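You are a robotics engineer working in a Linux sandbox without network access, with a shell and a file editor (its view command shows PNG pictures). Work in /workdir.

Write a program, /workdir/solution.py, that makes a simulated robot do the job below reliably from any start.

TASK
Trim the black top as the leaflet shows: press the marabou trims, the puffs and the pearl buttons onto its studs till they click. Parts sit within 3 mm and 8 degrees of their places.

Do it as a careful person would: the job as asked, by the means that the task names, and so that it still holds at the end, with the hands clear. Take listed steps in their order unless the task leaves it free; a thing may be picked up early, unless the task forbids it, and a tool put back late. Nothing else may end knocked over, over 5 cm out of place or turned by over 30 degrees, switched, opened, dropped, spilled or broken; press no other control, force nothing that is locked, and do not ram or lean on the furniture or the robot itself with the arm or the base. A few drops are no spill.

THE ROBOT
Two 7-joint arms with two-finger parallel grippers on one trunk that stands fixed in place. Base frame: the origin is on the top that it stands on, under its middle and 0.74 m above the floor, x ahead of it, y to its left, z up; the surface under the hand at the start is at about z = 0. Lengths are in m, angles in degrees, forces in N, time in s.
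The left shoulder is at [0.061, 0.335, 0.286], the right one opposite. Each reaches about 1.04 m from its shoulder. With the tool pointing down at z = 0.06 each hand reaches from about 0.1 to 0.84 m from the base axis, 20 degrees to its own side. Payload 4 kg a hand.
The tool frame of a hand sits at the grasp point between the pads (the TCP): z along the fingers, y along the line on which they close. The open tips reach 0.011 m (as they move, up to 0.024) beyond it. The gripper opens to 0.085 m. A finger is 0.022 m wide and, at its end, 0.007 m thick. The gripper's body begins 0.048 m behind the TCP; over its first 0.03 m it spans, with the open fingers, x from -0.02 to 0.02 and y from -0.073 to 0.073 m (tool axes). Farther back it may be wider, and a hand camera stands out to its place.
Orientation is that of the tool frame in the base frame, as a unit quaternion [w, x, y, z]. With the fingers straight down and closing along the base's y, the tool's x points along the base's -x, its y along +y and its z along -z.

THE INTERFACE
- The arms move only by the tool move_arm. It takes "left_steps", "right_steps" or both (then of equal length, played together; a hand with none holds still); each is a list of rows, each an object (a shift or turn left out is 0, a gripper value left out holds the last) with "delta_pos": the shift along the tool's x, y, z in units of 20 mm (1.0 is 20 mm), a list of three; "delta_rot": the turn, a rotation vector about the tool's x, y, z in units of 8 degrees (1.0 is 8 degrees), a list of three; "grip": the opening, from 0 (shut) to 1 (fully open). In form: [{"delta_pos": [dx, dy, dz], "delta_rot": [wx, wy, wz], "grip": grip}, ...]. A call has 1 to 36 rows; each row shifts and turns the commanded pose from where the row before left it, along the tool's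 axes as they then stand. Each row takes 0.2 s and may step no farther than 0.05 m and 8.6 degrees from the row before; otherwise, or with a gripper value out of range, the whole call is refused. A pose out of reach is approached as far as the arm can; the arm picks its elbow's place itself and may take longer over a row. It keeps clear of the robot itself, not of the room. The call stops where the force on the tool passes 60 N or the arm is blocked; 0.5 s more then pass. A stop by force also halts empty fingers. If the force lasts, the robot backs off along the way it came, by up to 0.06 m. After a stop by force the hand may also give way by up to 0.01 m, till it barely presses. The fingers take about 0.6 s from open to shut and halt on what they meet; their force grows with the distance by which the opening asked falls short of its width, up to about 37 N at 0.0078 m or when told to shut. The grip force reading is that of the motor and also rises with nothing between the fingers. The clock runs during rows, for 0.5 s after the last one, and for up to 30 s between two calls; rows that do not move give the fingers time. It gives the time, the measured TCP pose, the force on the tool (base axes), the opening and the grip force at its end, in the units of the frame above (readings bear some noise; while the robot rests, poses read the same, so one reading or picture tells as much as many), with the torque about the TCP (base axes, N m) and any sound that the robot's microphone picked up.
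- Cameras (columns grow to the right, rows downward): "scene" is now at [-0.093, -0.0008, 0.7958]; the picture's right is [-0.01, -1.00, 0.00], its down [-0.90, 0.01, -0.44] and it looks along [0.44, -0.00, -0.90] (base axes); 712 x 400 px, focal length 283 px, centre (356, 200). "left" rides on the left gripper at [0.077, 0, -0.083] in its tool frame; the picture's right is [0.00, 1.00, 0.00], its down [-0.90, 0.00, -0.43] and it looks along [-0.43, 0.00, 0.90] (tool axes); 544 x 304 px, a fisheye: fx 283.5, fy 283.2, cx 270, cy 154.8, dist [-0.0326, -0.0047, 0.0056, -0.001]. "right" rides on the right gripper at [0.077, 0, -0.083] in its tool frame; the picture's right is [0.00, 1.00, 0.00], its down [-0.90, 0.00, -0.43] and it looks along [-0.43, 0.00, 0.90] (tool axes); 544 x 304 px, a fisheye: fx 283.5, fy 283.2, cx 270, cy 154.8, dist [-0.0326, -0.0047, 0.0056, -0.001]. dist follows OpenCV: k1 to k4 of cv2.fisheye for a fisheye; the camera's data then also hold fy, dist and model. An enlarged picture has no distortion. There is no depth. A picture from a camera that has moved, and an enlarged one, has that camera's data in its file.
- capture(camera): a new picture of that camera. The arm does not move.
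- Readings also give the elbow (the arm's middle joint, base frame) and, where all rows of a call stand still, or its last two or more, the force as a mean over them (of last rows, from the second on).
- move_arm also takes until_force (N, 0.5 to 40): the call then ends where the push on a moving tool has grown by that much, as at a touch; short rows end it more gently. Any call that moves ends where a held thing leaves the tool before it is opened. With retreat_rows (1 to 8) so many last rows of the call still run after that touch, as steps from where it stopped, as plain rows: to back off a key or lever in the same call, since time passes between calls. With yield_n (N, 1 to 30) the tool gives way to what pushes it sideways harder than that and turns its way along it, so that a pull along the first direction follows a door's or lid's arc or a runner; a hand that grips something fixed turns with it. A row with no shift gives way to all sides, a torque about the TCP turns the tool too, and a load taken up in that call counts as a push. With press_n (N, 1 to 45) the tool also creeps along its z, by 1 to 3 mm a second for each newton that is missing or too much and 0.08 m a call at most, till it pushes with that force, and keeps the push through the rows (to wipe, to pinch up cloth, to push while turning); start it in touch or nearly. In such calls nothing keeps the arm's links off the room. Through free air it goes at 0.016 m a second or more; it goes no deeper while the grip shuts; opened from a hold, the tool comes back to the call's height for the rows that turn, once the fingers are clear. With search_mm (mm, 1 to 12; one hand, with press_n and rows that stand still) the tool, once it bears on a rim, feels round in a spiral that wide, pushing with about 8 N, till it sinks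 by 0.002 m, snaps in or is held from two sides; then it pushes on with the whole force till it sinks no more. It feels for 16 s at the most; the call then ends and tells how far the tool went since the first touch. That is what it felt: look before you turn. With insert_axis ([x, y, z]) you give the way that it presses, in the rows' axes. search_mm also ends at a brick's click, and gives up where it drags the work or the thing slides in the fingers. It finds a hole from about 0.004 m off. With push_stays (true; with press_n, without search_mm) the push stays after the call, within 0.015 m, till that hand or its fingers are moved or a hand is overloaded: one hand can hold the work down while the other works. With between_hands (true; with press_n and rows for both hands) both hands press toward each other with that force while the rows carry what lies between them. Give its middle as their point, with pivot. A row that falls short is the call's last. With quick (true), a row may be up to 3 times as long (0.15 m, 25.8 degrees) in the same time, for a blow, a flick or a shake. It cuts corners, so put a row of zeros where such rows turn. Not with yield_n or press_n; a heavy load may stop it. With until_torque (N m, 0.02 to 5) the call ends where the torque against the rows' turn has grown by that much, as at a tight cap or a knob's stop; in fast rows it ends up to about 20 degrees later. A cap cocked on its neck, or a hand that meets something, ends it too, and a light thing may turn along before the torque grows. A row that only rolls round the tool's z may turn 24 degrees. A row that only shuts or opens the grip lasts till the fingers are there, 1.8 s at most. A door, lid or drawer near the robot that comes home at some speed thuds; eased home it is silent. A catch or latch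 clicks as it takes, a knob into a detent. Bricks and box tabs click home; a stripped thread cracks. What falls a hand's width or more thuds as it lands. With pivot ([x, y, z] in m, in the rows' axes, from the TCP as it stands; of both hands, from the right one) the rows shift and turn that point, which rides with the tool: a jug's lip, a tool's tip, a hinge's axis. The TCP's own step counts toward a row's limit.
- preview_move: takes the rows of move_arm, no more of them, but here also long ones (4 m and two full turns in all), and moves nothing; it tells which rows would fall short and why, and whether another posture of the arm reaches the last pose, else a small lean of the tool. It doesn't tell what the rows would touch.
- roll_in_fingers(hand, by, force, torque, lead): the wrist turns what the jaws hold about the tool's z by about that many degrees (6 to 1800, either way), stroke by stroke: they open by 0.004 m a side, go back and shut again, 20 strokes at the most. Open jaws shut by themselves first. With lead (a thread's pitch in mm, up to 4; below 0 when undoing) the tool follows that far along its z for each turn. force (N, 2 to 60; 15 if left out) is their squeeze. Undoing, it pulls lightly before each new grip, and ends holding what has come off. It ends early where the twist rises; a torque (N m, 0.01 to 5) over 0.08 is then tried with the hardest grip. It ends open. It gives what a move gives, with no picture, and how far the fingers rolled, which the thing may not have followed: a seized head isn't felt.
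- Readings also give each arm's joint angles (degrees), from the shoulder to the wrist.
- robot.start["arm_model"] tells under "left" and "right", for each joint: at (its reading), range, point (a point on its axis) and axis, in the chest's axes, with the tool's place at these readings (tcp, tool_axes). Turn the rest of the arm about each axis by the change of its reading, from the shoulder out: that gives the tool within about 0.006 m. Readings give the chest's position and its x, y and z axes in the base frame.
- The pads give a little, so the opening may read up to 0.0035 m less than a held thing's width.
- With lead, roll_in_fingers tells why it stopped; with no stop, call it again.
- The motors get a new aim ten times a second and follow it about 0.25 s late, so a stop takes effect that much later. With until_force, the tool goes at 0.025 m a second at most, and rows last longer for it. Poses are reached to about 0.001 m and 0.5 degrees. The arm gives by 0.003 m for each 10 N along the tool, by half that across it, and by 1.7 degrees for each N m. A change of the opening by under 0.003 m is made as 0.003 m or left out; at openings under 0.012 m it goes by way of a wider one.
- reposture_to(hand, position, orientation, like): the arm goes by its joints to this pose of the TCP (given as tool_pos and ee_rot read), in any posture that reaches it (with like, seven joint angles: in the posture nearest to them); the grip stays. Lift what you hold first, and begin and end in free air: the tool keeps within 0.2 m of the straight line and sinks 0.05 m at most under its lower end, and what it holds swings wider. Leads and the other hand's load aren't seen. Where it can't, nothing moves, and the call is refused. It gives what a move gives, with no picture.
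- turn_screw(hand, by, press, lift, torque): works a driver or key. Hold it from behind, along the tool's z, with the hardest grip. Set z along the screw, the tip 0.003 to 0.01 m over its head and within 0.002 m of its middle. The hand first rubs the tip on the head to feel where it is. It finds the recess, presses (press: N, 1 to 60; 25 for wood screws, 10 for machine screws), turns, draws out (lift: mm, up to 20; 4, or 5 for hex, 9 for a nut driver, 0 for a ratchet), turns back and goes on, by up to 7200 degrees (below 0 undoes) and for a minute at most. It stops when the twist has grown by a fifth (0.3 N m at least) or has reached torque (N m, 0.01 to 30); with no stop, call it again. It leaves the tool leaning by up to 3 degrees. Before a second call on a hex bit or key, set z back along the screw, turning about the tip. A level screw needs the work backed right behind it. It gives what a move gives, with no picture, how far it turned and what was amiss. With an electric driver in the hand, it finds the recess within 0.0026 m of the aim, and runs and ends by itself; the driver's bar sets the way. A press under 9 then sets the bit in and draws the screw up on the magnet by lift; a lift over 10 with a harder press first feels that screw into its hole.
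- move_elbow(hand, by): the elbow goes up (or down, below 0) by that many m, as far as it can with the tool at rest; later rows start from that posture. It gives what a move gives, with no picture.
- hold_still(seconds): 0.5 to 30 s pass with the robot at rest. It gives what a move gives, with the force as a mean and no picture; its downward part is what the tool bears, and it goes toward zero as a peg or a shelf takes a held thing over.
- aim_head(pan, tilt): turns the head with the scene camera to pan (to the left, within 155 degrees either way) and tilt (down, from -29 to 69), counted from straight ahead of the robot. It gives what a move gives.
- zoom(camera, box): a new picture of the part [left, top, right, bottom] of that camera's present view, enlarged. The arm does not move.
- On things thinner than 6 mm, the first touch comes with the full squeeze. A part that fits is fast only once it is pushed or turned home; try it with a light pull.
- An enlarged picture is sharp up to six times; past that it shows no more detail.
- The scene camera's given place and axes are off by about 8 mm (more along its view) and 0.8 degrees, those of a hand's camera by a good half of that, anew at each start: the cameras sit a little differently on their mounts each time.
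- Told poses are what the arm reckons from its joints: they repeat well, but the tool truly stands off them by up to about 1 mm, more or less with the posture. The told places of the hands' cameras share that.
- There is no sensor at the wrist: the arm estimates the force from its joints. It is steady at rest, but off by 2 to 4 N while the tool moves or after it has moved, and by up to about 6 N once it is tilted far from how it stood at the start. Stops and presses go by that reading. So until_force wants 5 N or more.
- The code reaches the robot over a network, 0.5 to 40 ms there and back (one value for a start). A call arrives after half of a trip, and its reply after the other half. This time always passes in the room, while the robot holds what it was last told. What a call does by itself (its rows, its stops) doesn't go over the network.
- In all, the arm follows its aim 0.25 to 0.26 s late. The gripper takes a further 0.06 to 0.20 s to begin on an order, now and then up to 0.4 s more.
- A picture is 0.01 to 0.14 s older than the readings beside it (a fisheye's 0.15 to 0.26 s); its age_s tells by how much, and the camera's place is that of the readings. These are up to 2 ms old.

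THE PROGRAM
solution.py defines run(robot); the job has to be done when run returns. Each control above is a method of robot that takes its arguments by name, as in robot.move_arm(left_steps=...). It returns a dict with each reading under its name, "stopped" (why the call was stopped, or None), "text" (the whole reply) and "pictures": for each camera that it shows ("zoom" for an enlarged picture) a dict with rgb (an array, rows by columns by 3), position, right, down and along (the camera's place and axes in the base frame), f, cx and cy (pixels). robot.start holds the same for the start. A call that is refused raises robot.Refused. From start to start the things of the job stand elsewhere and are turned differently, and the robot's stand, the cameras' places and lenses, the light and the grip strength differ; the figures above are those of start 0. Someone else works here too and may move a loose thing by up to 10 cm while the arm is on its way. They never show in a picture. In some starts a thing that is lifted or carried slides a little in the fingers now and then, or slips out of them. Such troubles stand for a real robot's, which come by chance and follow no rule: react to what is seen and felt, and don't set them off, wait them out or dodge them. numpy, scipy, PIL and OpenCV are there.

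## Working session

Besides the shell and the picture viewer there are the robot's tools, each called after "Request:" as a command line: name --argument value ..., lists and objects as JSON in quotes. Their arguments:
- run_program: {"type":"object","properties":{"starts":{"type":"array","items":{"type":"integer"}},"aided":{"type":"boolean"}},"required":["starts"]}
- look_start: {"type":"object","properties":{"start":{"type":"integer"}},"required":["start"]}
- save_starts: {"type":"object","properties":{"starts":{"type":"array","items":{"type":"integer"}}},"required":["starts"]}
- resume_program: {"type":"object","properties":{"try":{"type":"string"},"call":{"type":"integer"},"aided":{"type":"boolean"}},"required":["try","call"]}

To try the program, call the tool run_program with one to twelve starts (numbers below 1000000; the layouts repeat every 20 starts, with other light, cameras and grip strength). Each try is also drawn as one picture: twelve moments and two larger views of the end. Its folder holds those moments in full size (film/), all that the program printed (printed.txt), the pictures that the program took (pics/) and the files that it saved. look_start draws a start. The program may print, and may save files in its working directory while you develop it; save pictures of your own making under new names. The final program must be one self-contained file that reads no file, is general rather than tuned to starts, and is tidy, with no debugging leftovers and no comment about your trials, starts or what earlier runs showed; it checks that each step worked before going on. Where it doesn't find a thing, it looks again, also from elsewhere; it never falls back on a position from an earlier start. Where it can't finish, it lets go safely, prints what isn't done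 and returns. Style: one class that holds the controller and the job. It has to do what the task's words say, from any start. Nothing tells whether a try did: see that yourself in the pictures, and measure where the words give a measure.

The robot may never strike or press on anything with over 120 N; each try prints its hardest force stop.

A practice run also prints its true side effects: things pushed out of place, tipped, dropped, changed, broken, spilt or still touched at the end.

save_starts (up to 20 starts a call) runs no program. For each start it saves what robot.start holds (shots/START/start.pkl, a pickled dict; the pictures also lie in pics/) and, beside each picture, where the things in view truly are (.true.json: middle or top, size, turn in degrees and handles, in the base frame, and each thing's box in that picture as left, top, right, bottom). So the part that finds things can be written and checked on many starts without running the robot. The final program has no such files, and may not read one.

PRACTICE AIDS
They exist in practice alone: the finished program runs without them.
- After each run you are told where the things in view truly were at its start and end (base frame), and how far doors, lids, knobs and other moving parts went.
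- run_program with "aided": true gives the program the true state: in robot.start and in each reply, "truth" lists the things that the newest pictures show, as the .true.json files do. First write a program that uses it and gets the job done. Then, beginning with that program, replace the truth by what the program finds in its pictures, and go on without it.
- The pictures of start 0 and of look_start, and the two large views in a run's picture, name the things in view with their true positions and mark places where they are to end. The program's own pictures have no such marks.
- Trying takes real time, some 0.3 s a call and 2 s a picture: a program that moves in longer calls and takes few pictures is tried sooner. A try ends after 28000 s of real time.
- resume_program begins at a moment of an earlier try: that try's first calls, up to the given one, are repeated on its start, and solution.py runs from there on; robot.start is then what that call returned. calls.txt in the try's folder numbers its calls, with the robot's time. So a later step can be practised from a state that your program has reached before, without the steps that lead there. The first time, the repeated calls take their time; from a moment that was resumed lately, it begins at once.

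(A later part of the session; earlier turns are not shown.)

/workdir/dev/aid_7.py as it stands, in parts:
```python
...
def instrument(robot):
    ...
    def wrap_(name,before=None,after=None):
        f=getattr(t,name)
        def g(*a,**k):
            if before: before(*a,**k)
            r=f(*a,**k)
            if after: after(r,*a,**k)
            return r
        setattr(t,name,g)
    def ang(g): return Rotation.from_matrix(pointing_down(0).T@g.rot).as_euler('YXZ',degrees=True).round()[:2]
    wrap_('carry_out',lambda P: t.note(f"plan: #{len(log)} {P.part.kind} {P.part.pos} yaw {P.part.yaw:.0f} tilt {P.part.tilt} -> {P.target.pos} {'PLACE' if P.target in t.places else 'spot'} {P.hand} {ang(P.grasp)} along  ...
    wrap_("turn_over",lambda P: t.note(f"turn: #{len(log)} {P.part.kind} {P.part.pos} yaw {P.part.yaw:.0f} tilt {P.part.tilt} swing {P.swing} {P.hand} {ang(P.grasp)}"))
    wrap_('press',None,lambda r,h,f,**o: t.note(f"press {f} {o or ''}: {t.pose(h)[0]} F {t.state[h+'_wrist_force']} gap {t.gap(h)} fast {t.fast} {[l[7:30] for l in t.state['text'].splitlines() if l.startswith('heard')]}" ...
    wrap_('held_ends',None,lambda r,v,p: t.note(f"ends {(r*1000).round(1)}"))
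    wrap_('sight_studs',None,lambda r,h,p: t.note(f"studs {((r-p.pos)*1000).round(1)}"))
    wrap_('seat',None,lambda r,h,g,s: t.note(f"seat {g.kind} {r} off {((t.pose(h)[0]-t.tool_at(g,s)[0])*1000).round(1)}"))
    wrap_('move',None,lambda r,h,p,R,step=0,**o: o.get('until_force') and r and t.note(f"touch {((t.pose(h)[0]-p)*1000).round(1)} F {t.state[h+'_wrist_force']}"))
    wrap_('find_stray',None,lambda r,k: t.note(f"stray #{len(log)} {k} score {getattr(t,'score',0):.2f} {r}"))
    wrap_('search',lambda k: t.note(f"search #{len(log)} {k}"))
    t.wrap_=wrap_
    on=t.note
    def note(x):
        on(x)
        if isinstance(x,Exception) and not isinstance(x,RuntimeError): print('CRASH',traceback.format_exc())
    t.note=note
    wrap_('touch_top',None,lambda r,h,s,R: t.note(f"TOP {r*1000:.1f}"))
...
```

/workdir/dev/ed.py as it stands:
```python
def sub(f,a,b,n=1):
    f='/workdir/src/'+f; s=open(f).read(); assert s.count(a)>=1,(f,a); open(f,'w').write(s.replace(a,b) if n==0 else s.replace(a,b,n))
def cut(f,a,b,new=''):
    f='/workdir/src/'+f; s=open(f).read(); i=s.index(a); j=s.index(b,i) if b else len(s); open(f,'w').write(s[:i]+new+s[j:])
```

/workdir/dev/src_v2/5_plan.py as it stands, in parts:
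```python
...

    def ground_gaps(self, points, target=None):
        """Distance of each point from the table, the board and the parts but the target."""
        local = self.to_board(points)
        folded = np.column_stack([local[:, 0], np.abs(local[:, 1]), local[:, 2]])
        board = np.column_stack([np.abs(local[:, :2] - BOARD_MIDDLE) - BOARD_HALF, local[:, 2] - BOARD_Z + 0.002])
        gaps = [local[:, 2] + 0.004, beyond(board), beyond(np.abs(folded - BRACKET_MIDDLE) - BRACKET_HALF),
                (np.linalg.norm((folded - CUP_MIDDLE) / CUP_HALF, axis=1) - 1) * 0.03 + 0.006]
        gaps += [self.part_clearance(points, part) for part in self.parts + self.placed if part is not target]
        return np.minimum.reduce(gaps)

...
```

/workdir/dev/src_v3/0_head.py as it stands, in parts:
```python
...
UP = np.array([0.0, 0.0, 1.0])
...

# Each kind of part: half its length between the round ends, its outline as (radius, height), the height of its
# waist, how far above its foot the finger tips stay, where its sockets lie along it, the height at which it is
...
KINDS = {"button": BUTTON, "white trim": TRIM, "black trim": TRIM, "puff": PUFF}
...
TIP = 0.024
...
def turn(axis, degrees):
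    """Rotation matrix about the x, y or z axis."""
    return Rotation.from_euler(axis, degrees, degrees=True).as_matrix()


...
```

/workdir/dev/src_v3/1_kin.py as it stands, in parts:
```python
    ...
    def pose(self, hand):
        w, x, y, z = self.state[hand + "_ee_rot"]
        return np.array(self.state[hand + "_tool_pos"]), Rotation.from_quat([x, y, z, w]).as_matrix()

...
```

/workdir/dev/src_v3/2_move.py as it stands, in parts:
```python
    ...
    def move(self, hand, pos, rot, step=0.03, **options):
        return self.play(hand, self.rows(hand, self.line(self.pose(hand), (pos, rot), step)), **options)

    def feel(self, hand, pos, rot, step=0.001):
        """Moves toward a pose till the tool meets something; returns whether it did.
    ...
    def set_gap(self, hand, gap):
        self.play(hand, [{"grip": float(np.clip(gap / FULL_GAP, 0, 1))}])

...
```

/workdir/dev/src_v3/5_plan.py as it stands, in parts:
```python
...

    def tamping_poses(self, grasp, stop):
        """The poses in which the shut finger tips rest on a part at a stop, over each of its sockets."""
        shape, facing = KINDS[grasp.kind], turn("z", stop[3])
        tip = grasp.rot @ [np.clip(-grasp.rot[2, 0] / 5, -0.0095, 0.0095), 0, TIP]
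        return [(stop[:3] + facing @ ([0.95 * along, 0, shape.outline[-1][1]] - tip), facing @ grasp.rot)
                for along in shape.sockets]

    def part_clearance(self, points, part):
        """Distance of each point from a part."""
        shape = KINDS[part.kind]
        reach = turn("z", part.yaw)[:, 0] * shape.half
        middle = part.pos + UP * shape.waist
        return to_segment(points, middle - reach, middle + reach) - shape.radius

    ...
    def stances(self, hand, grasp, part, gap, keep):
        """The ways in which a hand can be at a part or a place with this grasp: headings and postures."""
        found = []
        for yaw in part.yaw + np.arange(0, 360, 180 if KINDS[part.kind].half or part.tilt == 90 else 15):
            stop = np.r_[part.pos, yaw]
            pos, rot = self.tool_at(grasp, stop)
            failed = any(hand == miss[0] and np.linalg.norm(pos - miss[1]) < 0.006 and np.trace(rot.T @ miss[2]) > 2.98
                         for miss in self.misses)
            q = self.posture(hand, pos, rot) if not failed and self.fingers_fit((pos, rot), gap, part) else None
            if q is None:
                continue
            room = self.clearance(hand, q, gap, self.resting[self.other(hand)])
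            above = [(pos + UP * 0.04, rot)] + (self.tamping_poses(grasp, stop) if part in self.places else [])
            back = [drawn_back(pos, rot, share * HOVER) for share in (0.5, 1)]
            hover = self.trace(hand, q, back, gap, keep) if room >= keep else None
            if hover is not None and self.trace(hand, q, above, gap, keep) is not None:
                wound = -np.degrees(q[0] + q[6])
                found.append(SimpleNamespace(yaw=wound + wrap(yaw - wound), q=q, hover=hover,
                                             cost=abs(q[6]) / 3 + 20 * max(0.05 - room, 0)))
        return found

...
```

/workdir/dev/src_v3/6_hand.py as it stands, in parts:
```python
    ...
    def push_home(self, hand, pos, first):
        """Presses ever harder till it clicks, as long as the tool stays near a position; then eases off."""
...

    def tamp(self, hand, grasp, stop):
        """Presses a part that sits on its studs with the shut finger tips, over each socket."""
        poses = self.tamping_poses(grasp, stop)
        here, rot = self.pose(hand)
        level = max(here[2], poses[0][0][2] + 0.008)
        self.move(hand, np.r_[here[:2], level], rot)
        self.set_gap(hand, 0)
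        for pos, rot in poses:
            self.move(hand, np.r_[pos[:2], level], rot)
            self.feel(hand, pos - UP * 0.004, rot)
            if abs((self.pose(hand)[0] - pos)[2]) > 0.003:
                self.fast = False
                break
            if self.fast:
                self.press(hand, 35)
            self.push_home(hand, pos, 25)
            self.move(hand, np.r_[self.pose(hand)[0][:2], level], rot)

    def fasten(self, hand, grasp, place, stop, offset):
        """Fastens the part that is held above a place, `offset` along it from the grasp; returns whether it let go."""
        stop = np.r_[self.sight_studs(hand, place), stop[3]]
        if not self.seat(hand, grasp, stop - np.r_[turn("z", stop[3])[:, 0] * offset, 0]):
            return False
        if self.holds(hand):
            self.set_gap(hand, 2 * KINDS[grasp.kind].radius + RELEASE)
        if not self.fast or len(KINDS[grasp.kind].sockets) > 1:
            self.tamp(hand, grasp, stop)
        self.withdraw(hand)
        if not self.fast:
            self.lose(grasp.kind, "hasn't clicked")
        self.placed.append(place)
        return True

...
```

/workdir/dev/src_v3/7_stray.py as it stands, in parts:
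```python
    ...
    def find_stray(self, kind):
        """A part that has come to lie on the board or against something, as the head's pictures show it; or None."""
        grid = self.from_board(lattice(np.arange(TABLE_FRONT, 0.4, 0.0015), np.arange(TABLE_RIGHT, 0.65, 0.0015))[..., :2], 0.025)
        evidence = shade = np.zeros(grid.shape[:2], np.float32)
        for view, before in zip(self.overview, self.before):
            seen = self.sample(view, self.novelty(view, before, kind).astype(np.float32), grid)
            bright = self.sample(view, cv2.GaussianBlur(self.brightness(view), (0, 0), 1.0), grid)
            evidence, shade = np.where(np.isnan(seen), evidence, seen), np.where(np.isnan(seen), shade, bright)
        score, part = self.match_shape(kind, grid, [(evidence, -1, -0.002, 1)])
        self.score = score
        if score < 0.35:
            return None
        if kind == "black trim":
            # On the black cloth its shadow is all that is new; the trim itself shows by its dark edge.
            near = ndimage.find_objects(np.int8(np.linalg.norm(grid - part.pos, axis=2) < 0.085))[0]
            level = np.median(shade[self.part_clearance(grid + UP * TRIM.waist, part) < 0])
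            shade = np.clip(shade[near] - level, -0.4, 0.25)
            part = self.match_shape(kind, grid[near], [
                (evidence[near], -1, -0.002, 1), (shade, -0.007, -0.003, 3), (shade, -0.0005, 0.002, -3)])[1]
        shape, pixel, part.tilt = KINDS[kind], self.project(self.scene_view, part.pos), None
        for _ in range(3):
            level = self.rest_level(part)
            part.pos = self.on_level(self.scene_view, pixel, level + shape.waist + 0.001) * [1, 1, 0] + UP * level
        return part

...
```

Request:
resume_program --try "025_start11" --call 204 --aided true

```text
start 11: the program ran to its end; ended at 360 s after 12 calls; force stops 0; side effects: none; picture: runs/026_start11/film.png
truly, at the start (base frame, m): marabou trim middle [0.202, 0.428, 0.01], turned 2.0 degrees; marabou trim middle [0.405, 0.44, 0.01], turned 45.0 degrees; marabou trim middle [0.41, 0.301, 0.01], turned -157.0 degrees; marabou trim middle [0.416, -0.403, 0.01], turned 66.0 degrees; marabou trim middle [0.291, -0.337, 0.01], turned -88.0 degrees; marabou trim middle [0.627, -0.249, 0.01], turned 169.0 degrees; marabou puff middle [0.292, 0.247, 0.014], turned -57.0 degrees; marabou puff middle [0.155, 0.266, 0.014], turned 31.0 degrees; pearl button middle [0.572, -0.355, 0.007], turned 118.0 degrees; pearl button middle [0.511, -0.279, 0.007], turned 101.0 degrees; pearl button middle [0.595, -0.298, 0.007], turned -117.0 degrees; trimming leaflet middle [0.639, 0.0, 0.133], turned -91.0 degrees
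truly, at the end (base frame, m): marabou trim middle [0.202, 0.428, 0.01], turned 2.0 degrees; marabou trim middle [0.405, 0.44, 0.01], turned 45.0 degrees; marabou trim middle [0.44, -0.117, 0.033], turned 89.0 degrees; marabou trim middle [0.416, -0.403, 0.01], turned 66.0 degrees; marabou trim middle [0.291, -0.337, 0.01], turned -88.0 degrees; marabou trim middle [0.627, -0.249, 0.01], turned 169.0 degrees; marabou puff middle [0.292, 0.247, 0.014], turned -57.0 degrees; marabou puff middle [0.155, 0.266, 0.014], turned 31.0 degrees; pearl button middle [0.39, 0.0, 0.029], turned 117.0 degrees; pearl button middle [0.347, 0.0, 0.029], turned 101.0 degrees; pearl button middle [0.304, 0.0, 0.029], turned -110.0 degrees; trimming leaflet middle [0.639, 0.0, 0.133], turned -91.0 degrees
start [0.4404, -0.1506, 0.0665] [1.3, -2.8, 4.8] [0.11, -0.04, -0.02] []
45 [0.4403, -0.1506, 0.0663] [-3.6, 3.0, 42.7] [0.36, 0.1, -0.03] []
45 [0.4401, -0.1506, 0.0663] [-1.3, 1.4, 44.5] [0.37, 0.07, -0.01] []
5 [0.438, -0.1478, 0.0669] [2.1, -4.0, 4.9] [0.09, -0.07, -0.04] []
[([0.44, -0.117, 0.033], 89.0, 1, [0.022, 0.043])]
wig 0.002 [0.4382, -0.1477, 0.0666] [-7.6, 5.9, 28.7] [0.16, 0.19, -0.15] []
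wig -0.004 [0.4379, -0.1477, 0.0665] [-3.1, 5.4, 29.7] [0.17, 0.01, -0.24] []
wig 0.004 [0.438, -0.1477, 0.0665] [-8.0, 6.8, 31.0] [0.13, 0.15, -0.08] []
wig -0.002 [0.4379, -0.1477, 0.0666] [-5.6, 6.0, 30.2] [0.17, 0.08, -0.13] []
5 [0.4368, -0.1465, 0.0669] [1.5, -3.3, 4.9] [0.05, -0.01, -0.11] []
[([0.44, -0.117, 0.033], 89.0, 1, [0.022, 0.043])]
up [0.4353, -0.144, 0.1428] [-1.3, 0.5, 0.3] [-0.12, -0.25, -0.19] []
[([0.44, -0.117, 0.033], 89.0, 1, [0.022, 0.043])]
```

```bash
cd /workdir; awk '$2>372 && $2<384' runs/025_start11/calls.txt; cat > solution.py <<'E'
import numpy as np
from scipy.spatial.transform import Rotation
def run(robot):
    S={'s':robot.start}
    def show(tag,r):
        S['s']=r
        print(tag,r['left_tool_pos'],r['left_wrist_force'],r['left_ft_torque'],[l for l in r['text'].splitlines() if l.startswith('heard') or 'went' in l or 'stopped' in l])
    def R():
        w,x,y,z=S['s']['left_ee_rot']; return Rotation.from_quat([x,y,z,w]).as_matrix()
    def truth():
        r=robot.capture(camera='left')
        print([ (x['centre'],x['yaw'],x['tilt'],x['foot_top_z']) for x in r.get('truth',[]) if 'trim' in x['name'] and abs(x['centre'][0]-.44)<.01 and abs(x['centre'][1])<.01])
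    def go(p,n=4,**o):
        d=(R().T@(np.array(p)-S['s']['left_tool_pos'])/0.02/n).tolist()
        show('go',robot.move_arm(left_steps=[{'delta_pos':d}]*n,**o))
    show('start',robot.start)
    show('5',robot.move_arm(left_steps=[{}]*6,press_n=3,yield_n=3)); truth()
    show('open',robot.move_arm(left_steps=[{'grip':0.36}])); 
    go([0.4405,0,0.085]); truth()
    show('shut',robot.move_arm(left_steps=[{'grip':0}])); 
    for y in (0.038,-0.038):
        go([0.4405,y,0.085]); go([0.4405,y,0.060],20,until_force=5)
        for f in (6,10,14,18,22,26,30,35,45,5):
            show(f,robot.move_arm(left_steps=[{}]*6,press_n=f,yield_n=3))
        go([0.4405,y,0.085]); truth()
E
```

```text
229 374.2 s move_arm
230 375.4 s move_arm
231 377.1 s move_arm
232 378.8 s move_arm
233 380.5 s move_arm
234 382.0 s move_arm
235 382.7 s move_arm
236 383.8 s move_arm
```

Request:
resume_program --try "025_start11" --call 231 --aided true

```text
start 11: the program ran to its end; ended at 429 s after 34 calls; force stops 0; side effects: none; picture: runs/027_start11/film.png
truly, at the start (base frame, m): marabou trim middle [0.202, 0.428, 0.01], turned 2.0 degrees; marabou trim middle [0.405, 0.44, 0.01], turned 45.0 degrees; marabou trim middle [0.41, 0.301, 0.01], turned -157.0 degrees; marabou trim middle [0.416, -0.403, 0.01], turned 66.0 degrees; marabou trim middle [0.291, -0.337, 0.01], turned -88.0 degrees; marabou trim middle [0.627, -0.249, 0.01], turned 169.0 degrees; marabou puff middle [0.292, 0.247, 0.014], turned -57.0 degrees; marabou puff middle [0.155, 0.266, 0.014], turned 31.0 degrees; pearl button middle [0.572, -0.355, 0.007], turned 118.0 degrees; pearl button middle [0.511, -0.279, 0.007], turned 101.0 degrees; pearl button middle [0.595, -0.298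, 0.007], turned -117.0 degrees; trimming leaflet middle [0.639, 0.0, 0.133], turned -91.0 degrees
truly, at the end (base frame, m): marabou trim middle [0.202, 0.428, 0.01], turned 2.0 degrees; marabou trim middle [0.44, 0.0, 0.032], turned 90.0 degrees; marabou trim middle [0.44, -0.117, 0.033], turned 89.0 degrees; marabou trim middle [0.416, -0.403, 0.01], turned 66.0 degrees; marabou trim middle [0.291, -0.337, 0.01], turned -88.0 degrees; marabou trim middle [0.627, -0.249, 0.01], turned 169.0 degrees; marabou puff middle [0.292, 0.247, 0.014], turned -57.0 degrees; marabou puff middle [0.155, 0.266, 0.014], turned 31.0 degrees; pearl button middle [0.39, 0.0, 0.029], turned 117.0 degrees; pearl button middle [0.347, 0.0, 0.029], turned 101.0 degrees; pearl button middle [0.304, 0.0, 0.029], turned -110.0 degrees; trimming leaflet middle [0.639, 0.0, 0.133], turned -91.0 degrees
024, 0.043])]
open [0.4402, 0.0025, 0.0498] [-0.9, 0.3, 0.0] [-0.13, -0.28, -0.01] []
go [0.44, -0.0002, 0.0851] [-0.9, 1.0, 0.5] [-0.21, -0.22, -0.11] []
[([0.44, 0.0, 0.033], 90.0, 0, [0.024, 0.043])]
shut [0.4401, -0.0002, 0.085] [-1.0, 0.9, 0.4] [-0.19, -0.24, -0.12] []
go [0.4412, 0.0377, 0.0854] [0.5, -1.3, 0.5] [0.18, -0.06, -0.08] []
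go [0.4412, 0.0379, 0.0672] [-0.1, 0.4, 2.3] [-0.15, -0.19, 0.05] ["stopped in row 16 (left hand): the force on the tool changed by as much as was asked; the commanded pose now lies on the row's line, as far along as the tool got"]
6 [0.4415, 0.0376, 0.0668] [-0.7, 0.9, 5.8] [-0.18, -0.15, 0.03] []
10 [0.4414, 0.0376, 0.0667] [-0.5, 2.2, 9.5] [-0.24, -0.15, 0.05] []
14 [0.4414, 0.0375, 0.0666] [-1.8, 1.7, 13.1] [-0.28, -0.13, 0.04] []
18 [0.4413, 0.0381, 0.066] [-1.9, 2.7, 17.4] [-0.23, -0.12, 0.05] []
22 [0.4413, 0.0382, 0.0658] [-1.7, 1.5, 21.2] [-0.28, -0.18, 0.06] []
26 [0.4411, 0.038, 0.0656] [-2.7, 1.7, 25.4] [0.01, -0.17, 0.05] ['heard: snap']
30 [0.4411, 0.038, 0.0655] [-2.5, 1.2, 30.2] [0.03, -0.16, 0.06] []
35 [0.4411, 0.038, 0.0655] [-2.3, 1.9, 33.9] [0.07, -0.17, 0.01] []
45 [0.4411, 0.038, 0.0655] [-2.1, 1.0, 44.0] [0.04, -0.19, 0.09] []
5 [0.4387, 0.04, 0.0659] [1.4, -0.7, 5.8] [0.0, -0.26, 0.05] []
go [0.4377, 0.0393, 0.082] [0.1, 0.4, 1.0] [-0.11, -0.1, -0.23] []
[([0.44, 0.0, 0.032], 90.0, 0, [0.023, 0.042])]
go [0.4406, -0.0377, 0.0841] [-1.3, 0.6, 0.1] [-0.09, -0.21, -0.05] []
go [0.4411, -0.0379, 0.0658] [-0.6, -0.3, 1.5] [0.04, -0.23, 0.06] ["stopped in row 18 (left hand): the force on the tool changed by as much as was asked; the commanded pose now lies on the row's line, as far along as the tool got"]
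6 [0.4412, -0.0379, 0.0657] [-1.9, 1.1, 6.7] [0.03, -0.21, 0.07] []
10 [0.4415, -0.038, 0.0657] [-2.8, 2.2, 10.4] [0.04, -0.2, 0.11] []
14 [0.4414, -0.0379, 0.0657] [-2.1, 0.9, 13.1] [0.08, -0.21, 0.11] []
18 [0.4415, -0.038, 0.0656] [-1.7, 2.1, 16.7] [0.01, -0.19, 0.08] []
22 [0.4416, -0.038, 0.0656] [-3.4, 2.3, 23.2] [0.09, -0.18, 0.09] []
26 [0.4414, -0.0381, 0.0654] [-2.4, 1.3, 25.9] [0.09, -0.19, 0.09] []
30 [0.4414, -0.0382, 0.0654] [-2.1, 1.6, 29.1] [0.16, -0.21, 0.11] []
35 [0.4413, -0.0381, 0.0654] [-2.2, 1.5, 33.8] [0.18, -0.21, 0.1] []
45 [0.4412, -0.0381, 0.0653] [-2.4, 1.4, 44.3] [0.22, -0.18, 0.07] []
5 [0.4386, -0.0359, 0.0658] [1.5, -2.4, 4.8] [-0.01, -0.24, 0.04] []
go [0.4392, -0.036, 0.0819] [-1.6, 0.2, 0.5] [-0.03, -0.25, -0.27] []
[([0.44, 0.0, 0.032], 90.0, 0, [0.023, 0.042])]
```

```bash
cd /workdir
cat > solution.py <<'E'
import numpy as np
from scipy.spatial.transform import Rotation
def run(robot):
    S={'s':robot.start}
    def show(tag,r):
        S['s']=r
        print(tag,r['left_tool_pos'],r['left_wrist_force'],r['left_finger_gap'],[l for l in r['text'].splitlines() if l.startswith('heard') or 'went' in l or 'stopped' in l])
    def truth():
        r=robot.capture(camera='left')
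        print([ (x['centre'],x['yaw'],x['tilt'],x['foot_top_z']) for x in r.get('truth',[]) if 'trim' in x['name'] and abs(x['centre'][0]-.44)<.01 and abs(x['centre'][1]+.117)<.01])
    show('start',robot.start); truth()
    for k in range(12):
        show('up',robot.move_arm(left_steps=[{'delta_pos':[0,0,-0.06]},{},{},{}])); truth()
E
```

```text
(no output)
```

Request:
resume_program --try "025_start11" --call 190 --aided true

```text
start 11: the program ran to its end; ended at 336 s after 25 calls; force stops 0; side effects: trim neck is still touched; picture: runs/028_start11/film.png
truly, at the start (base frame, m): marabou trim middle [0.202, 0.428, 0.01], turned 2.0 degrees; marabou trim middle [0.405, 0.44, 0.01], turned 45.0 degrees; marabou trim middle [0.41, 0.301, 0.01], turned -157.0 degrees; marabou trim middle [0.416, -0.403, 0.01], turned 66.0 degrees; marabou trim middle [0.291, -0.337, 0.01], turned -88.0 degrees; marabou trim middle [0.627, -0.249, 0.01], turned 169.0 degrees; marabou puff middle [0.292, 0.247, 0.014], turned -57.0 degrees; marabou puff middle [0.155, 0.266, 0.014], turned 31.0 degrees; pearl button middle [0.572, -0.355, 0.007], turned 118.0 degrees; pearl button middle [0.511, -0.279, 0.007], turned 101.0 degrees; pearl button middle [0.595, -0.298, 0.007], turned -117.0 degrees; trimming leaflet middle [0.639, 0.0, 0.133], turned -91.0 degrees
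truly, at the end (base frame, m): marabou trim middle [0.202, 0.428, 0.01], turned 2.0 degrees; marabou trim middle [0.436, -0.116, 0.043], turned 89.0 degrees; marabou trim middle [0.416, -0.403, 0.01], turned 66.0 degrees; marabou trim middle [0.291, -0.337, 0.01], turned -88.0 degrees; marabou trim middle [0.627, -0.249, 0.01], turned 169.0 degrees; marabou puff middle [0.292, 0.247, 0.014], turned -57.0 degrees; marabou puff middle [0.155, 0.266, 0.014], turned 31.0 degrees; pearl button middle [0.39, 0.0, 0.029], turned 117.0 degrees; trimming leaflet middle [0.639, 0.0, 0.133], turned -91.0 degrees
start [0.44, -0.118, 0.0524] [1.9, -1.6, 6.5] 0.022 []
[([0.44, -0.117, 0.033], 89.0, 1, [0.022, 0.043])]
up [0.44, -0.1181, 0.0524] [2.5, -3.3, 2.8] 0.022 []
[([0.44, -0.117, 0.033], 89.0, 1, [0.022, 0.043])]
up [0.44, -0.1181, 0.0524] [2.8, -3.6, 2.2] 0.022 []
[([0.44, -0.117, 0.033], 89.0, 1, [0.022, 0.043])]
up [0.44, -0.1182, 0.0524] [5.2, -5.0, 1.1] 0.022 []
[([0.44, -0.117, 0.033], 89.0, 1, [0.022, 0.043])]
up [0.44, -0.1183, 0.0524] [5.8, -6.3, -3.3] 0.022 []
[([0.44, -0.117, 0.033], 89.0, 1, [0.022, 0.043])]
up [0.44, -0.1183, 0.0524] [6.3, -6.8, -5.0] 0.022 []
[([0.44, -0.117, 0.033], 89.0, 1, [0.022, 0.043])]
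up [0.44, -0.1183, 0.0525] [6.5, -6.3, -8.1] 0.022 []
[([0.44, -0.117, 0.033], 89.0, 1, [0.022, 0.043])]
up [0.44, -0.1182, 0.0525] [7.4, -8.5, -9.6] 0.022 []
[([0.44, -0.117, 0.033], 89.0, 1, [0.022, 0.043])]
up [0.44, -0.1182, 0.0525] [7.1, -8.0, -11.9] 0.022 []
[([0.44, -0.117, 0.033], 89.0, 1, [0.022, 0.043])]
up [0.44, -0.1182, 0.0526] [8.1, -9.2, -10.8] 0.022 []
[([0.44, -0.117, 0.033], 89.0, 1, [0.022, 0.043])]
up [0.4367, -0.1178, 0.0611] [-0.7, 0.6, 0.6] 0.022 ['heard: pop']
[([0.436, -0.116, 0.041], 89.0, 1, [0.031, 0.051])]
up [0.4368, -0.1178, 0.0621] [-0.2, 0.7, 0.4] 0.022 []
[([0.436, -0.116, 0.042], 89.0, 1, [0.032, 0.052])]
up [0.4367, -0.1176, 0.063] [-0.4, 0.6, 0.1] 0.022 []
[([0.436, -0.116, 0.043], 89.0, 1, [0.033, 0.053])]
```

```bash
cd /workdir
cat dev/ed.py; cd dev; python3 - <<'E'
from ed import *
cut('6_hand.py','    def tamp(self','    def fasten(self','''    def tamp(self, hand, grasp, stop):
        """Presses a part that sits on its studs with the shut finger tips."""
        pos, rot = self.tamping_pose(grasp, stop)
        here = self.pose(hand)[0]
        level = max(here[2], pos[2] + 0.008)
        self.move(hand, np.r_[here[:2], level], rot)
        self.set_gap(hand, 0)
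        self.move(hand, np.r_[pos[:2], level], rot)
        self.feel(hand, pos - UP * 0.004, rot)
        if abs((self.pose(hand)[0] - pos)[2]) < 0.003:
            self.push_home(hand, pos, 25)

''')
sub('6_hand.py','if not self.fast or len(KINDS[grasp.kind].sockets) > 1:','if not self.fast:')
cut('5_plan.py','    def tamping_poses(','    def part_clearance(','''    def tamping_pose(self, grasp, stop):
        """The pose in which the shut finger tips rest on a part at a stop."""
        facing = turn("z", stop[3])
        tip = grasp.rot @ [np.clip(-grasp.rot[2, 0] / 5, -0.0095, 0.0095), 0, TIP]
        return stop[:3] + facing @ (UP * KINDS[grasp.kind].outline[-1][1] - tip), facing @ grasp.rot

''')
sub('5_plan.py','(self.tamping_poses(grasp, stop) if part in self.places else [])','([self.tamping_pose(grasp, stop)] if part in self.places else [])')
sub('7_stray.py','        self.score = score\n','')
cut('0_head.py','# Each kind of part','KINDS = ','''# Each kind of part. half: half its length between the round ends; outline: rings of (radius, height); waist: the
# height at which it is widest; spare: how far the finger tips stay above its foot; carry: the height at which it is
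# carried; cover: the least share of its outline that has its colour. For a round part that has toppled, body and
# cap: the rings that have its colour and those that don't; leans: the hand's leans before and after turning it.
TRIM = SimpleNamespace(
    half=0.045, radius=0.011, waist=0.008, spare=0.0035, carry=0.048, cover=0.6,
    outline=((0.009, 0.001), (0.011, 0.006), (0.011, 0.011), (0.008, 0.016), (0.003, 0.019)))
BUTTON = SimpleNamespace(
    half=0.0, radius=0.01, waist=0.005, spare=0.002, carry=0.046, cover=0.1,
    outline=((0.0096, 0.0), (0.0096, 0.0095), (0.004, 0.013)),
    body=((0.0098, 0.0), (0.0098, 0.0095)), cap=((0.008, 0.0095), (0.006, 0.0118), (0.002, 0.013)),
    leans=((40, 40), (30, 50), (50, 30), (20, 60)))
PUFF = SimpleNamespace(
    half=0.0, radius=0.017, waist=0.012, spare=0.005, carry=0.057, cover=0.5,
    outline=((0.011, 0.001), (0.016, 0.007), (0.017, 0.013), (0.015, 0.02), (0.01, 0.026), (0.004, 0.028)),
    body=((0.011, 0.002), (0.016, 0.007), (0.0175, 0.014), (0.015, 0.021), (0.01, 0.026), (0.004, 0.028)),
    cap=((0.01, 0.0), (0.01, 0.002)),
    leans=((45, 45), (35, 55), (55, 35), (25, 65), (38, 38)))
''')
E
cd ..; grep -n "sockets\|tamping" src/*.py; python3 - <<'E'
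s=open('/workdir/dev/aid_7.py').read()
s=s.replace("    wrap_('find_stray'","    wrap_('match_shape',None,lambda r,k,g,l: len(l)==1 and setattr(t,'score',r[0]))\n    wrap_('tamp',lambda *a: t.note('TAMP'))\n    wrap_('find_stray'")
open('/workdir/dev/aid_7.py','w').write(s)
E
sed -i 's/ground_gaps/obstacle_gaps/' dev/t6.py; sh dev/build.sh dev/aid_8.py; awk 'length>120' src/*.py | wc -l; awk 'length>125' src/*.py | wc -l
```

```text
def sub(f,a,b,n=1):
    f='/workdir/src/'+f; s=open(f).read(); assert s.count(a)>=1,(f,a); open(f,'w').write(s.replace(a,b) if n==0 else s.replace(a,b,n))
def cut(f,a,b,new=''):
    f='/workdir/src/'+f; s=open(f).read(); i=s.index(a); j=s.index(b,i) if b else len(s); open(f,'w').write(s[:i]+new+s[j:])
src/5_plan.py:33:    def tamping_pose(self, grasp, stop):
src/5_plan.py:80:            above = [(pos + UP * 0.04, rot)] + ([self.tamping_pose(grasp, stop)] if part in self.places else [])
src/6_hand.py:161:        pos, rot = self.tamping_pose(grasp, stop)
src/7_stray.py:88:        """Rolls a trim under the finger tips, like a pencil, till its height shows that it stands on its sockets.
17
6
```

Request:
run_program --starts '[20,21,25,27,28,30,33,34,35,37,38,39]' --aided true

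```text
start 20: the program ran to its end; ended at 657 s after 420 calls; force stops 0; side effects: none; picture: runs/029_start20/film.png
truly, at the start (base frame, m): marabou trim middle [0.488, 0.183, 0.01], turned -113.0 degrees; marabou trim middle [0.209, 0.356, 0.01], turned -85.0 degrees; marabou trim middle [0.073, 0.143, 0.01], turned -21.0 degrees; marabou trim middle [0.253, -0.394, 0.01], turned -121.0 degrees; marabou trim middle [0.404, -0.474, 0.01], turned -160.0 degrees; marabou trim middle [0.422, -0.353, 0.01], turned 3.0 degrees; marabou puff middle [0.574, 0.28, 0.014], turned 133.0 degrees; marabou puff middle [0.57, 0.178, 0.014], turned -155.0 degrees; pearl button middle [0.354, -0.411, 0.007], turned 139.0 degrees; pearl button middle [0.492, -0.41, 0.007], turned 142.0 degrees; pearl button middle [0.638, -0.393, 0.007], turned -49.0 degrees; trimming leaflet middle [0.594, -0.1, 0.133], turned -90.0 degrees
truly, at the end (base frame, m): marabou trim middle [0.39, -0.217, 0.032], turned -90.0 degrees; marabou trim middle [0.39, -0.1, 0.032], turned 90.0 degrees; marabou trim middle [0.39, 0.017, 0.032], turned -90.0 degrees; marabou trim middle [0.207, -0.217, 0.032], turned -90.0 degrees; marabou trim middle [0.207, 0.017, 0.032], turned 90.0 degrees; marabou trim middle [0.207, -0.1, 0.032], turned -90.0 degrees; marabou puff middle [0.455, -0.005, 0.037], turned 149.0 degrees; marabou puff middle [0.455, -0.195, 0.037], turned -171.0 degrees; pearl button middle [0.297, -0.1, 0.029], turned 139.0 degrees; pearl button middle [0.34, -0.1, 0.029], turned 142.0 degrees; pearl button middle [0.254, -0.1, 0.029], turned -49.0 degrees
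1 -0.8]
All parts have clicked onto their studs.
===============================================================================================================================================================================================================================================================================================================================================================================================================================================================================================================================================================================================================================================================================================================================================================================================================================================================================================================================================================================================================================================================================================================================================================================================================================================================================================================================================================================================================================================================================================================================================================================================================================================================================================================================================================================================================================================================================================================================================================================================================================================================================================================================================================================================================================================================================================================================================================================================================================================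===================================================================================================

start 21: the program ran to its end; ended at 665 s after 414 calls; force stops 0; side effects: none; picture: runs/029_start21/film.png
truly, at the start (base frame, m): marabou trim middle [0.197, 0.482, 0.01], turned -94.0 degrees; marabou trim middle [0.655, 0.481, 0.01], turned 0.0 degrees; marabou trim middle [0.488, 0.612, 0.01], turned -87.0 degrees; marabou trim middle [0.568, -0.185, 0.01], turned 70.0 degrees; marabou trim middle [0.123, 0.044, 0.01], turned -136.0 degrees; marabou trim middle [0.146, -0.175, 0.01], turned -116.0 degrees; marabou puff middle [0.572, 0.545, 0.014], turned 97.0 degrees; marabou puff middle [0.598, 0.628, 0.014], turned -149.0 degrees; pearl button middle [0.353, -0.134, 0.007], turned 85.0 degrees; pearl button middle [0.499, -0.291, 0.007], turned -173.0 degrees; pearl button middle [0.371, -0.061, 0.007], turned -103.0 degrees; trimming leaflet middle [0.637, 0.229, 0.133], turned -88.0 degrees
truly, at the end (base frame, m): marabou trim middle [0.44, 0.2, 0.032], turned -90.0 degrees; marabou trim middle [0.44, 0.317, 0.032], turned -90.0 degrees; marabou trim middle [0.44, 0.083, 0.032], turned -90.0 degrees; marabou trim middle [0.257, 0.317, 0.032], turned 90.0 degrees; marabou trim middle [0.257, 0.2, 0.032], turned -90.0 degrees; marabou trim middle [0.257, 0.083, 0.032], turned -90.0 degrees; marabou puff middle [0.505, 0.295, 0.037], turned 96.0 degrees; marabou puff middle [0.505, 0.105, 0.037], turned -150.0 degrees; pearl button middle [0.347, 0.2, 0.029], turned 85.0 degrees; pearl button middle [0.39, 0.2, 0.029], turned -173.0 degrees; pearl button middle [0.304, 0.2, 0.029], turned -103.0 degrees
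  -2.3]
All parts have clicked onto their studs.
===============================================================================================================================================================================================================================================================================================================================================================================================================================================================================================================================================================================================================================================================================================================================================================================================================================================================================================================================================================================================================================================================================================================================================================================================================================================================================================================================================================================================================================================================================================================================================================================================================================================================================================================================================================================================================================================================================================================================================================================================================================================================================================================================================================================================================================================================================================================================================================================================================================================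===================================================================================================

start 25: the program ran to its end; ended at 1758 s after 817 calls; force stops 0; side effects: none; picture: runs/029_start25/film.png
truly, at the start (base frame, m): marabou trim middle [0.427, 0.262, 0.01], turned -153.0 degrees; marabou trim middle [0.406, 0.33, 0.01], turned -2.0 degrees; marabou trim middle [0.359, 0.151, 0.01], turned -167.0 degrees; marabou trim middle [0.173, -0.405, 0.01], turned 117.0 degrees; marabou trim middle [0.536, -0.532, 0.01], turned 148.0 degrees; marabou trim middle [0.366, -0.405, 0.01], turned 157.0 degrees; marabou puff middle [0.575, 0.227, 0.014], turned -117.0 degrees; marabou puff middle [0.133, 0.138, 0.014], turned 167.0 degrees; pearl button middle [0.479, -0.359, 0.007], turned -105.0 degrees; pearl button middle [0.534, -0.445, 0.007], turned -26.0 degrees; pearl button middle [0.244, -0.502, 0.007], turned 168.0 degrees; trimming leaflet middle [0.598, -0.102, 0.133], turned -91.0 degrees
truly, at the end (base frame, m): marabou trim middle [0.39, -0.217, 0.032], turned 89.0 degrees; marabou trim middle [0.39, -0.1, 0.032], turned -90.0 degrees; marabou trim middle [0.39, 0.017, 0.032], turned 90.0 degrees; marabou trim middle [0.207, -0.217, 0.033], turned 91.0 degrees; marabou trim middle [0.207, 0.017, 0.032], turned 90.0 degrees; marabou trim middle [0.207, -0.1, 0.032], turned 90.0 degrees; marabou puff middle [0.455, -0.195, 0.037], turned -117.0 degrees; marabou puff middle [0.455, -0.005, 0.037], turned 167.0 degrees; pearl button middle [0.297, -0.1, 0.029], turned -105.0 degrees; pearl button middle [0.34, -0.1, 0.029], turned -26.0 degrees; pearl button middle [0.244, -0.502, 0.007], turned 168.0 degrees
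puff True off [ 0.3  0.2 -0.4]
Not done: button.
===============================================================================================================================================================================================================================================================================================================================================================================================================================================================================================================================================================================================================================================================================================================================================================================================================================================================================================================================================================================================================================================================================================================================================================================================================================================================================================================================================================================================================================================================================================================================================================================================================================================================================================================================================================================================================================================================================================================================================================================================================================================================================================================================================================================================================================================================================================================================================================================================================================================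===================================================================================================

start 27: the program ran to its end; ended at 656 s after 398 calls; force stops 0; side effects: none; picture: runs/029_start27/film.png
truly, at the start (base frame, m): marabou trim middle [0.237, 0.399, 0.01], turned -175.0 degrees; marabou trim middle [0.539, 0.43, 0.01], turned 62.0 degrees; marabou trim middle [0.51, 0.303, 0.01], turned -76.0 degrees; marabou trim middle [0.19, -0.423, 0.01], turned 125.0 degrees; marabou trim middle [0.546, -0.342, 0.01], turned 96.0 degrees; marabou trim middle [0.194, -0.306, 0.01], turned -143.0 degrees; marabou puff middle [0.349, 0.347, 0.014], turned 47.0 degrees; marabou puff middle [0.331, 0.273, 0.014], turned -75.0 degrees; pearl button middle [0.303, -0.308, 0.007], turned 137.0 degrees; pearl button middle [0.409, -0.356, 0.007], turned -45.0 degrees; pearl button middle [0.346, -0.304, 0.007], turned -97.0 degrees; trimming leaflet middle [0.541, -0.007, 0.133], turned -91.0 degrees
truly, at the end (base frame, m): marabou trim middle [0.34, 0.117, 0.032], turned 90.0 degrees; marabou trim middle [0.34, -0.117, 0.032], turned 90.0 degrees; marabou trim middle [0.34, 0.0, 0.032], turned -90.0 degrees; marabou trim middle [0.157, -0.117, 0.032], turned -90.0 degrees; marabou trim middle [0.157, 0.0, 0.032], turned 90.0 degrees; marabou trim middle [0.157, 0.117, 0.032], turned 90.0 degrees; marabou puff middle [0.405, -0.095, 0.037], turned 47.0 degrees; marabou puff middle [0.405, 0.095, 0.037], turned -75.0 degrees; pearl button middle [0.204, 0.0, 0.029], turned 136.0 degrees; pearl button middle [0.29, 0.0, 0.029], turned -45.0 degrees; pearl button middle [0.247, 0.0, 0.029], turned -97.0 degrees
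5 -0.5]
All parts have clicked onto their studs.
===============================================================================================================================================================================================================================================================================================================================================================================================================================================================================================================================================================================================================================================================================================================================================================================================================================================================================================================================================================================================================================================================================================================================================================================================================================================================================================================================================================================================================================================================================================================================================================================================================================================================================================================================================================================================================================================================================================================================================================================================================================================================================================================================================================================================================================================================================================================================================================================================================================================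===================================================================================================

start 28: the program ran to its end; ended at 571 s after 380 calls; force stops 0; side effects: none; picture: runs/029_start28/film.png
truly, at the start (base frame, m): marabou trim middle [0.408, 0.402, 0.01], turned 174.0 degrees; marabou trim middle [0.289, 0.265, 0.01], turned -81.0 degrees; marabou trim middle [0.417, 0.305, 0.01], turned -80.0 degrees; marabou trim middle [0.236, -0.439, 0.01], turned -167.0 degrees; marabou trim middle [0.233, -0.349, 0.01], turned -180.0 degrees; marabou trim middle [0.578, -0.485, 0.01], turned -144.0 degrees; marabou puff middle [0.489, 0.201, 0.014], turned -90.0 degrees; marabou puff middle [0.571, 0.269, 0.014], turned -126.0 degrees; pearl button middle [0.447, -0.294, 0.007], turned 27.0 degrees; pearl button middle [0.491, -0.343, 0.007], turned 165.0 degrees; pearl button middle [0.406, -0.448, 0.007], turned 178.0 degrees; trimming leaflet middle [0.636, -0.037, 0.133], turned -90.0 degrees
truly, at the end (base frame, m): marabou trim middle [0.44, -0.167, 0.032], turned 90.0 degrees; marabou trim middle [0.44, 0.067, 0.032], turned -90.0 degrees; marabou trim middle [0.44, -0.05, 0.032], turned -90.0 degrees; marabou trim middle [0.257, -0.167, 0.032], turned -90.0 degrees; marabou trim middle [0.257, -0.05, 0.032], turned 90.0 degrees; marabou trim middle [0.257, 0.067, 0.032], turned 90.0 degrees; marabou puff middle [0.505, 0.045, 0.037], turned -180.0 degrees; marabou puff middle [0.505, -0.145, 0.037], turned -155.0 degrees; pearl button middle [0.304, -0.05, 0.029], turned 27.0 degrees; pearl button middle [0.347, -0.05, 0.029], turned 165.0 degrees; pearl button middle [0.39, -0.05, 0.029], turned 178.0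 degrees
8 -0.1]
All parts have clicked onto their studs.
======================================================================================================================================================================================================================================================================================================================================================================================================================================================================================================================================================================================================================================================================================================================================================================================================================================================================================================================================================================================================================================================================================================================================================================================================================================================================================================================================================================================================================================================================================================================================================================================================================================================================================================================================================================================================================================================================================================================================================================================================================================================================================================================================================================================================================================================================================================================================================================================================================================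============================================================================================================

start 30: the program ran to its end; ended at 597 s after 392 calls; force stops 0; side effects: none; picture: runs/029_start30/film.png
truly, at the start (base frame, m): marabou trim middle [0.227, 0.295, 0.01], turned 93.0 degrees; marabou trim middle [0.45, 0.479, 0.01], turned 73.0 degrees; marabou trim middle [0.491, 0.338, 0.01], turned 27.0 degrees; marabou trim middle [0.591, -0.268, 0.01], turned -31.0 degrees; marabou trim middle [0.427, -0.282, 0.01], turned -13.0 degrees; marabou trim middle [0.437, -0.467, 0.01], turned 40.0 degrees; marabou puff middle [0.293, 0.314, 0.014], turned -91.0 degrees; marabou puff middle [0.567, 0.432, 0.014], turned -20.0 degrees; pearl button middle [0.229, -0.296, 0.007], turned -90.0 degrees; pearl button middle [0.266, -0.38, 0.007], turned 51.0 degrees; pearl button middle [0.653, -0.362, 0.007], turned -22.0 degrees; trimming leaflet middle [0.644, 0.0, 0.133], turned -90.0 degrees
truly, at the end (base frame, m): marabou trim middle [0.44, 0.117, 0.032], turned 90.0 degrees; marabou trim middle [0.44, 0.0, 0.032], turned 90.0 degrees; marabou trim middle [0.44, -0.117, 0.032], turned -90.0 degrees; marabou trim middle [0.257, -0.117, 0.032], turned 90.0 degrees; marabou trim middle [0.257, 0.0, 0.032], turned 90.0 degrees; marabou trim middle [0.257, 0.117, 0.032], turned -90.0 degrees; marabou puff middle [0.505, 0.095, 0.037], turned -91.0 degrees; marabou puff middle [0.505, -0.095, 0.037], turned -21.0 degrees; pearl button middle [0.347, 0.0, 0.029], turned -89.0 degrees; pearl button middle [0.304, 0.0, 0.029], turned 51.0 degrees; pearl button middle [0.39, 0.0, 0.029], turned -22.0 degrees
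1 -0.7]
All parts have clicked onto their studs.
===============================================================================================================================================================================================================================================================================================================================================================================================================================================================================================================================================================================================================================================================================================================================================================================================================================================================================================================================================================================================================================================================================================================================================================================================================================================================================================================================================================================================================================================================================================================================================================================================================================================================================================================================================================================================================================================================================================================================================================================================================================================================================================================================================================================================================================================================================================================================================================================================================================================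===================================================================================================

start 33: the program ran to its end; ended at 598 s after 401 calls; force stops 0; side effects: none; picture: runs/029_start33/film.png
truly, at the start (base frame, m): marabou trim middle [0.315, 0.379, 0.01], turned -76.0 degrees; marabou trim middle [0.189, 0.365, 0.01], turned 8.0 degrees; marabou trim middle [0.368, 0.557, 0.01], turned 19.0 degrees; marabou trim middle [0.105, -0.253, 0.01], turned -1.0 degrees; marabou trim middle [0.556, -0.263, 0.01], turned 159.0 degrees; marabou trim middle [0.381, -0.388, 0.01], turned 26.0 degrees; marabou puff middle [0.299, 0.481, 0.014], turned -139.0 degrees; marabou puff middle [0.462, 0.324, 0.014], turned 138.0 degrees; pearl button middle [0.322, -0.301, 0.007], turned 102.0 degrees; pearl button middle [0.344, -0.2, 0.007], turned -160.0 degrees; pearl button middle [0.406, -0.24, 0.007], turned -161.0 degrees; trimming leaflet middle [0.594, 0.05, 0.133], turned -90.0 degrees
truly, at the end (base frame, m): marabou trim middle [0.39, 0.05, 0.032], turned -90.0 degrees; marabou trim middle [0.39, 0.167, 0.032], turned -90.0 degrees; marabou trim middle [0.39, -0.067, 0.032], turned -90.0 degrees; marabou trim middle [0.207, -0.067, 0.032], turned 90.0 degrees; marabou trim middle [0.207, 0.167, 0.032], turned -90.0 degrees; marabou trim middle [0.207, 0.05, 0.032], turned 90.0 degrees; marabou puff middle [0.455, -0.045, 0.037], turned -139.0 degrees; marabou puff middle [0.455, 0.145, 0.037], turned 93.0 degrees; pearl button middle [0.34, 0.05, 0.029], turned 110.0 degrees; pearl button middle [0.254, 0.05, 0.029], turned -160.0 degrees; pearl button middle [0.297, 0.05, 0.029], turned -158.0 degrees
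7 -1.1]
All parts have clicked onto their studs.
===============================================================================================================================================================================================================================================================================================================================================================================================================================================================================================================================================================================================================================================================================================================================================================================================================================================================================================================================================================================================================================================================================================================================================================================================================================================================================================================================================================================================================================================================================================================================================================================================================================================================================================================================================================================================================================================================================================================================================================================================================================================================================================================================================================================================================================================================================================================================================================================================================================================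===================================================================================================

start 34: the program ran to its end; ended at 685 s after 426 calls; force stops 0; side effects: none; picture: runs/029_start34/film.png
truly, at the start (base frame, m): marabou trim middle [0.238, 0.47, 0.01], turned 113.0 degrees; marabou trim middle [0.339, 0.368, 0.01], turned -81.0 degrees; marabou trim middle [0.359, 0.504, 0.01], turned 10.0 degrees; marabou trim middle [0.4, -0.185, 0.01], turned 175.0 degrees; marabou trim middle [0.399, -0.261, 0.01], turned -5.0 degrees; marabou trim middle [0.441, -0.394, 0.01], turned 82.0 degrees; marabou puff middle [0.173, 0.339, 0.014], turned 81.0 degrees; marabou puff middle [0.557, 0.316, 0.014], turned -166.0 degrees; pearl button middle [0.541, -0.256, 0.007], turned -45.0 degrees; pearl button middle [0.255, -0.317, 0.007], turned -20.0 degrees; pearl button middle [0.156, -0.296, 0.007], turned 52.0 degrees; trimming leaflet middle [0.595, 0.032, 0.133], turned -90.0 degrees
truly, at the end (base frame, m): marabou trim middle [0.39, 0.167, 0.032], turned 90.0 degrees; marabou trim middle [0.39, 0.05, 0.032], turned -90.0 degrees; marabou trim middle [0.39, -0.067, 0.032], turned -90.0 degrees; marabou trim middle [0.207, -0.067, 0.032], turned -90.0 degrees; marabou trim middle [0.207, 0.167, 0.032], turned 90.0 degrees; marabou trim middle [0.207, 0.05, 0.032], turned 90.0 degrees; marabou puff middle [0.455, 0.145, 0.037], turned 67.0 degrees; marabou puff middle [0.455, -0.045, 0.037], turned 180.0 degrees; pearl button middle [0.34, 0.05, 0.029], turned -45.0 degrees; pearl button middle [0.297, 0.05, 0.029], turned -20.0 degrees; pearl button middle [0.254, 0.05, 0.029], turned 67.0 degrees
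6 -1. ]
All parts have clicked onto their studs.
===============================================================================================================================================================================================================================================================================================================================================================================================================================================================================================================================================================================================================================================================================================================================================================================================================================================================================================================================================================================================================================================================================================================================================================================================================================================================================================================================================================================================================================================================================================================================================================================================================================================================================================================================================================================================================================================================================================================================================================================================================================================================================================================================================================================================================================================================================================================================================================================================================================================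===================================================================================================

start 35: the program ran to its end; ended at 577 s after 376 calls; force stops 0; side effects: none; picture: runs/029_start35/film.png
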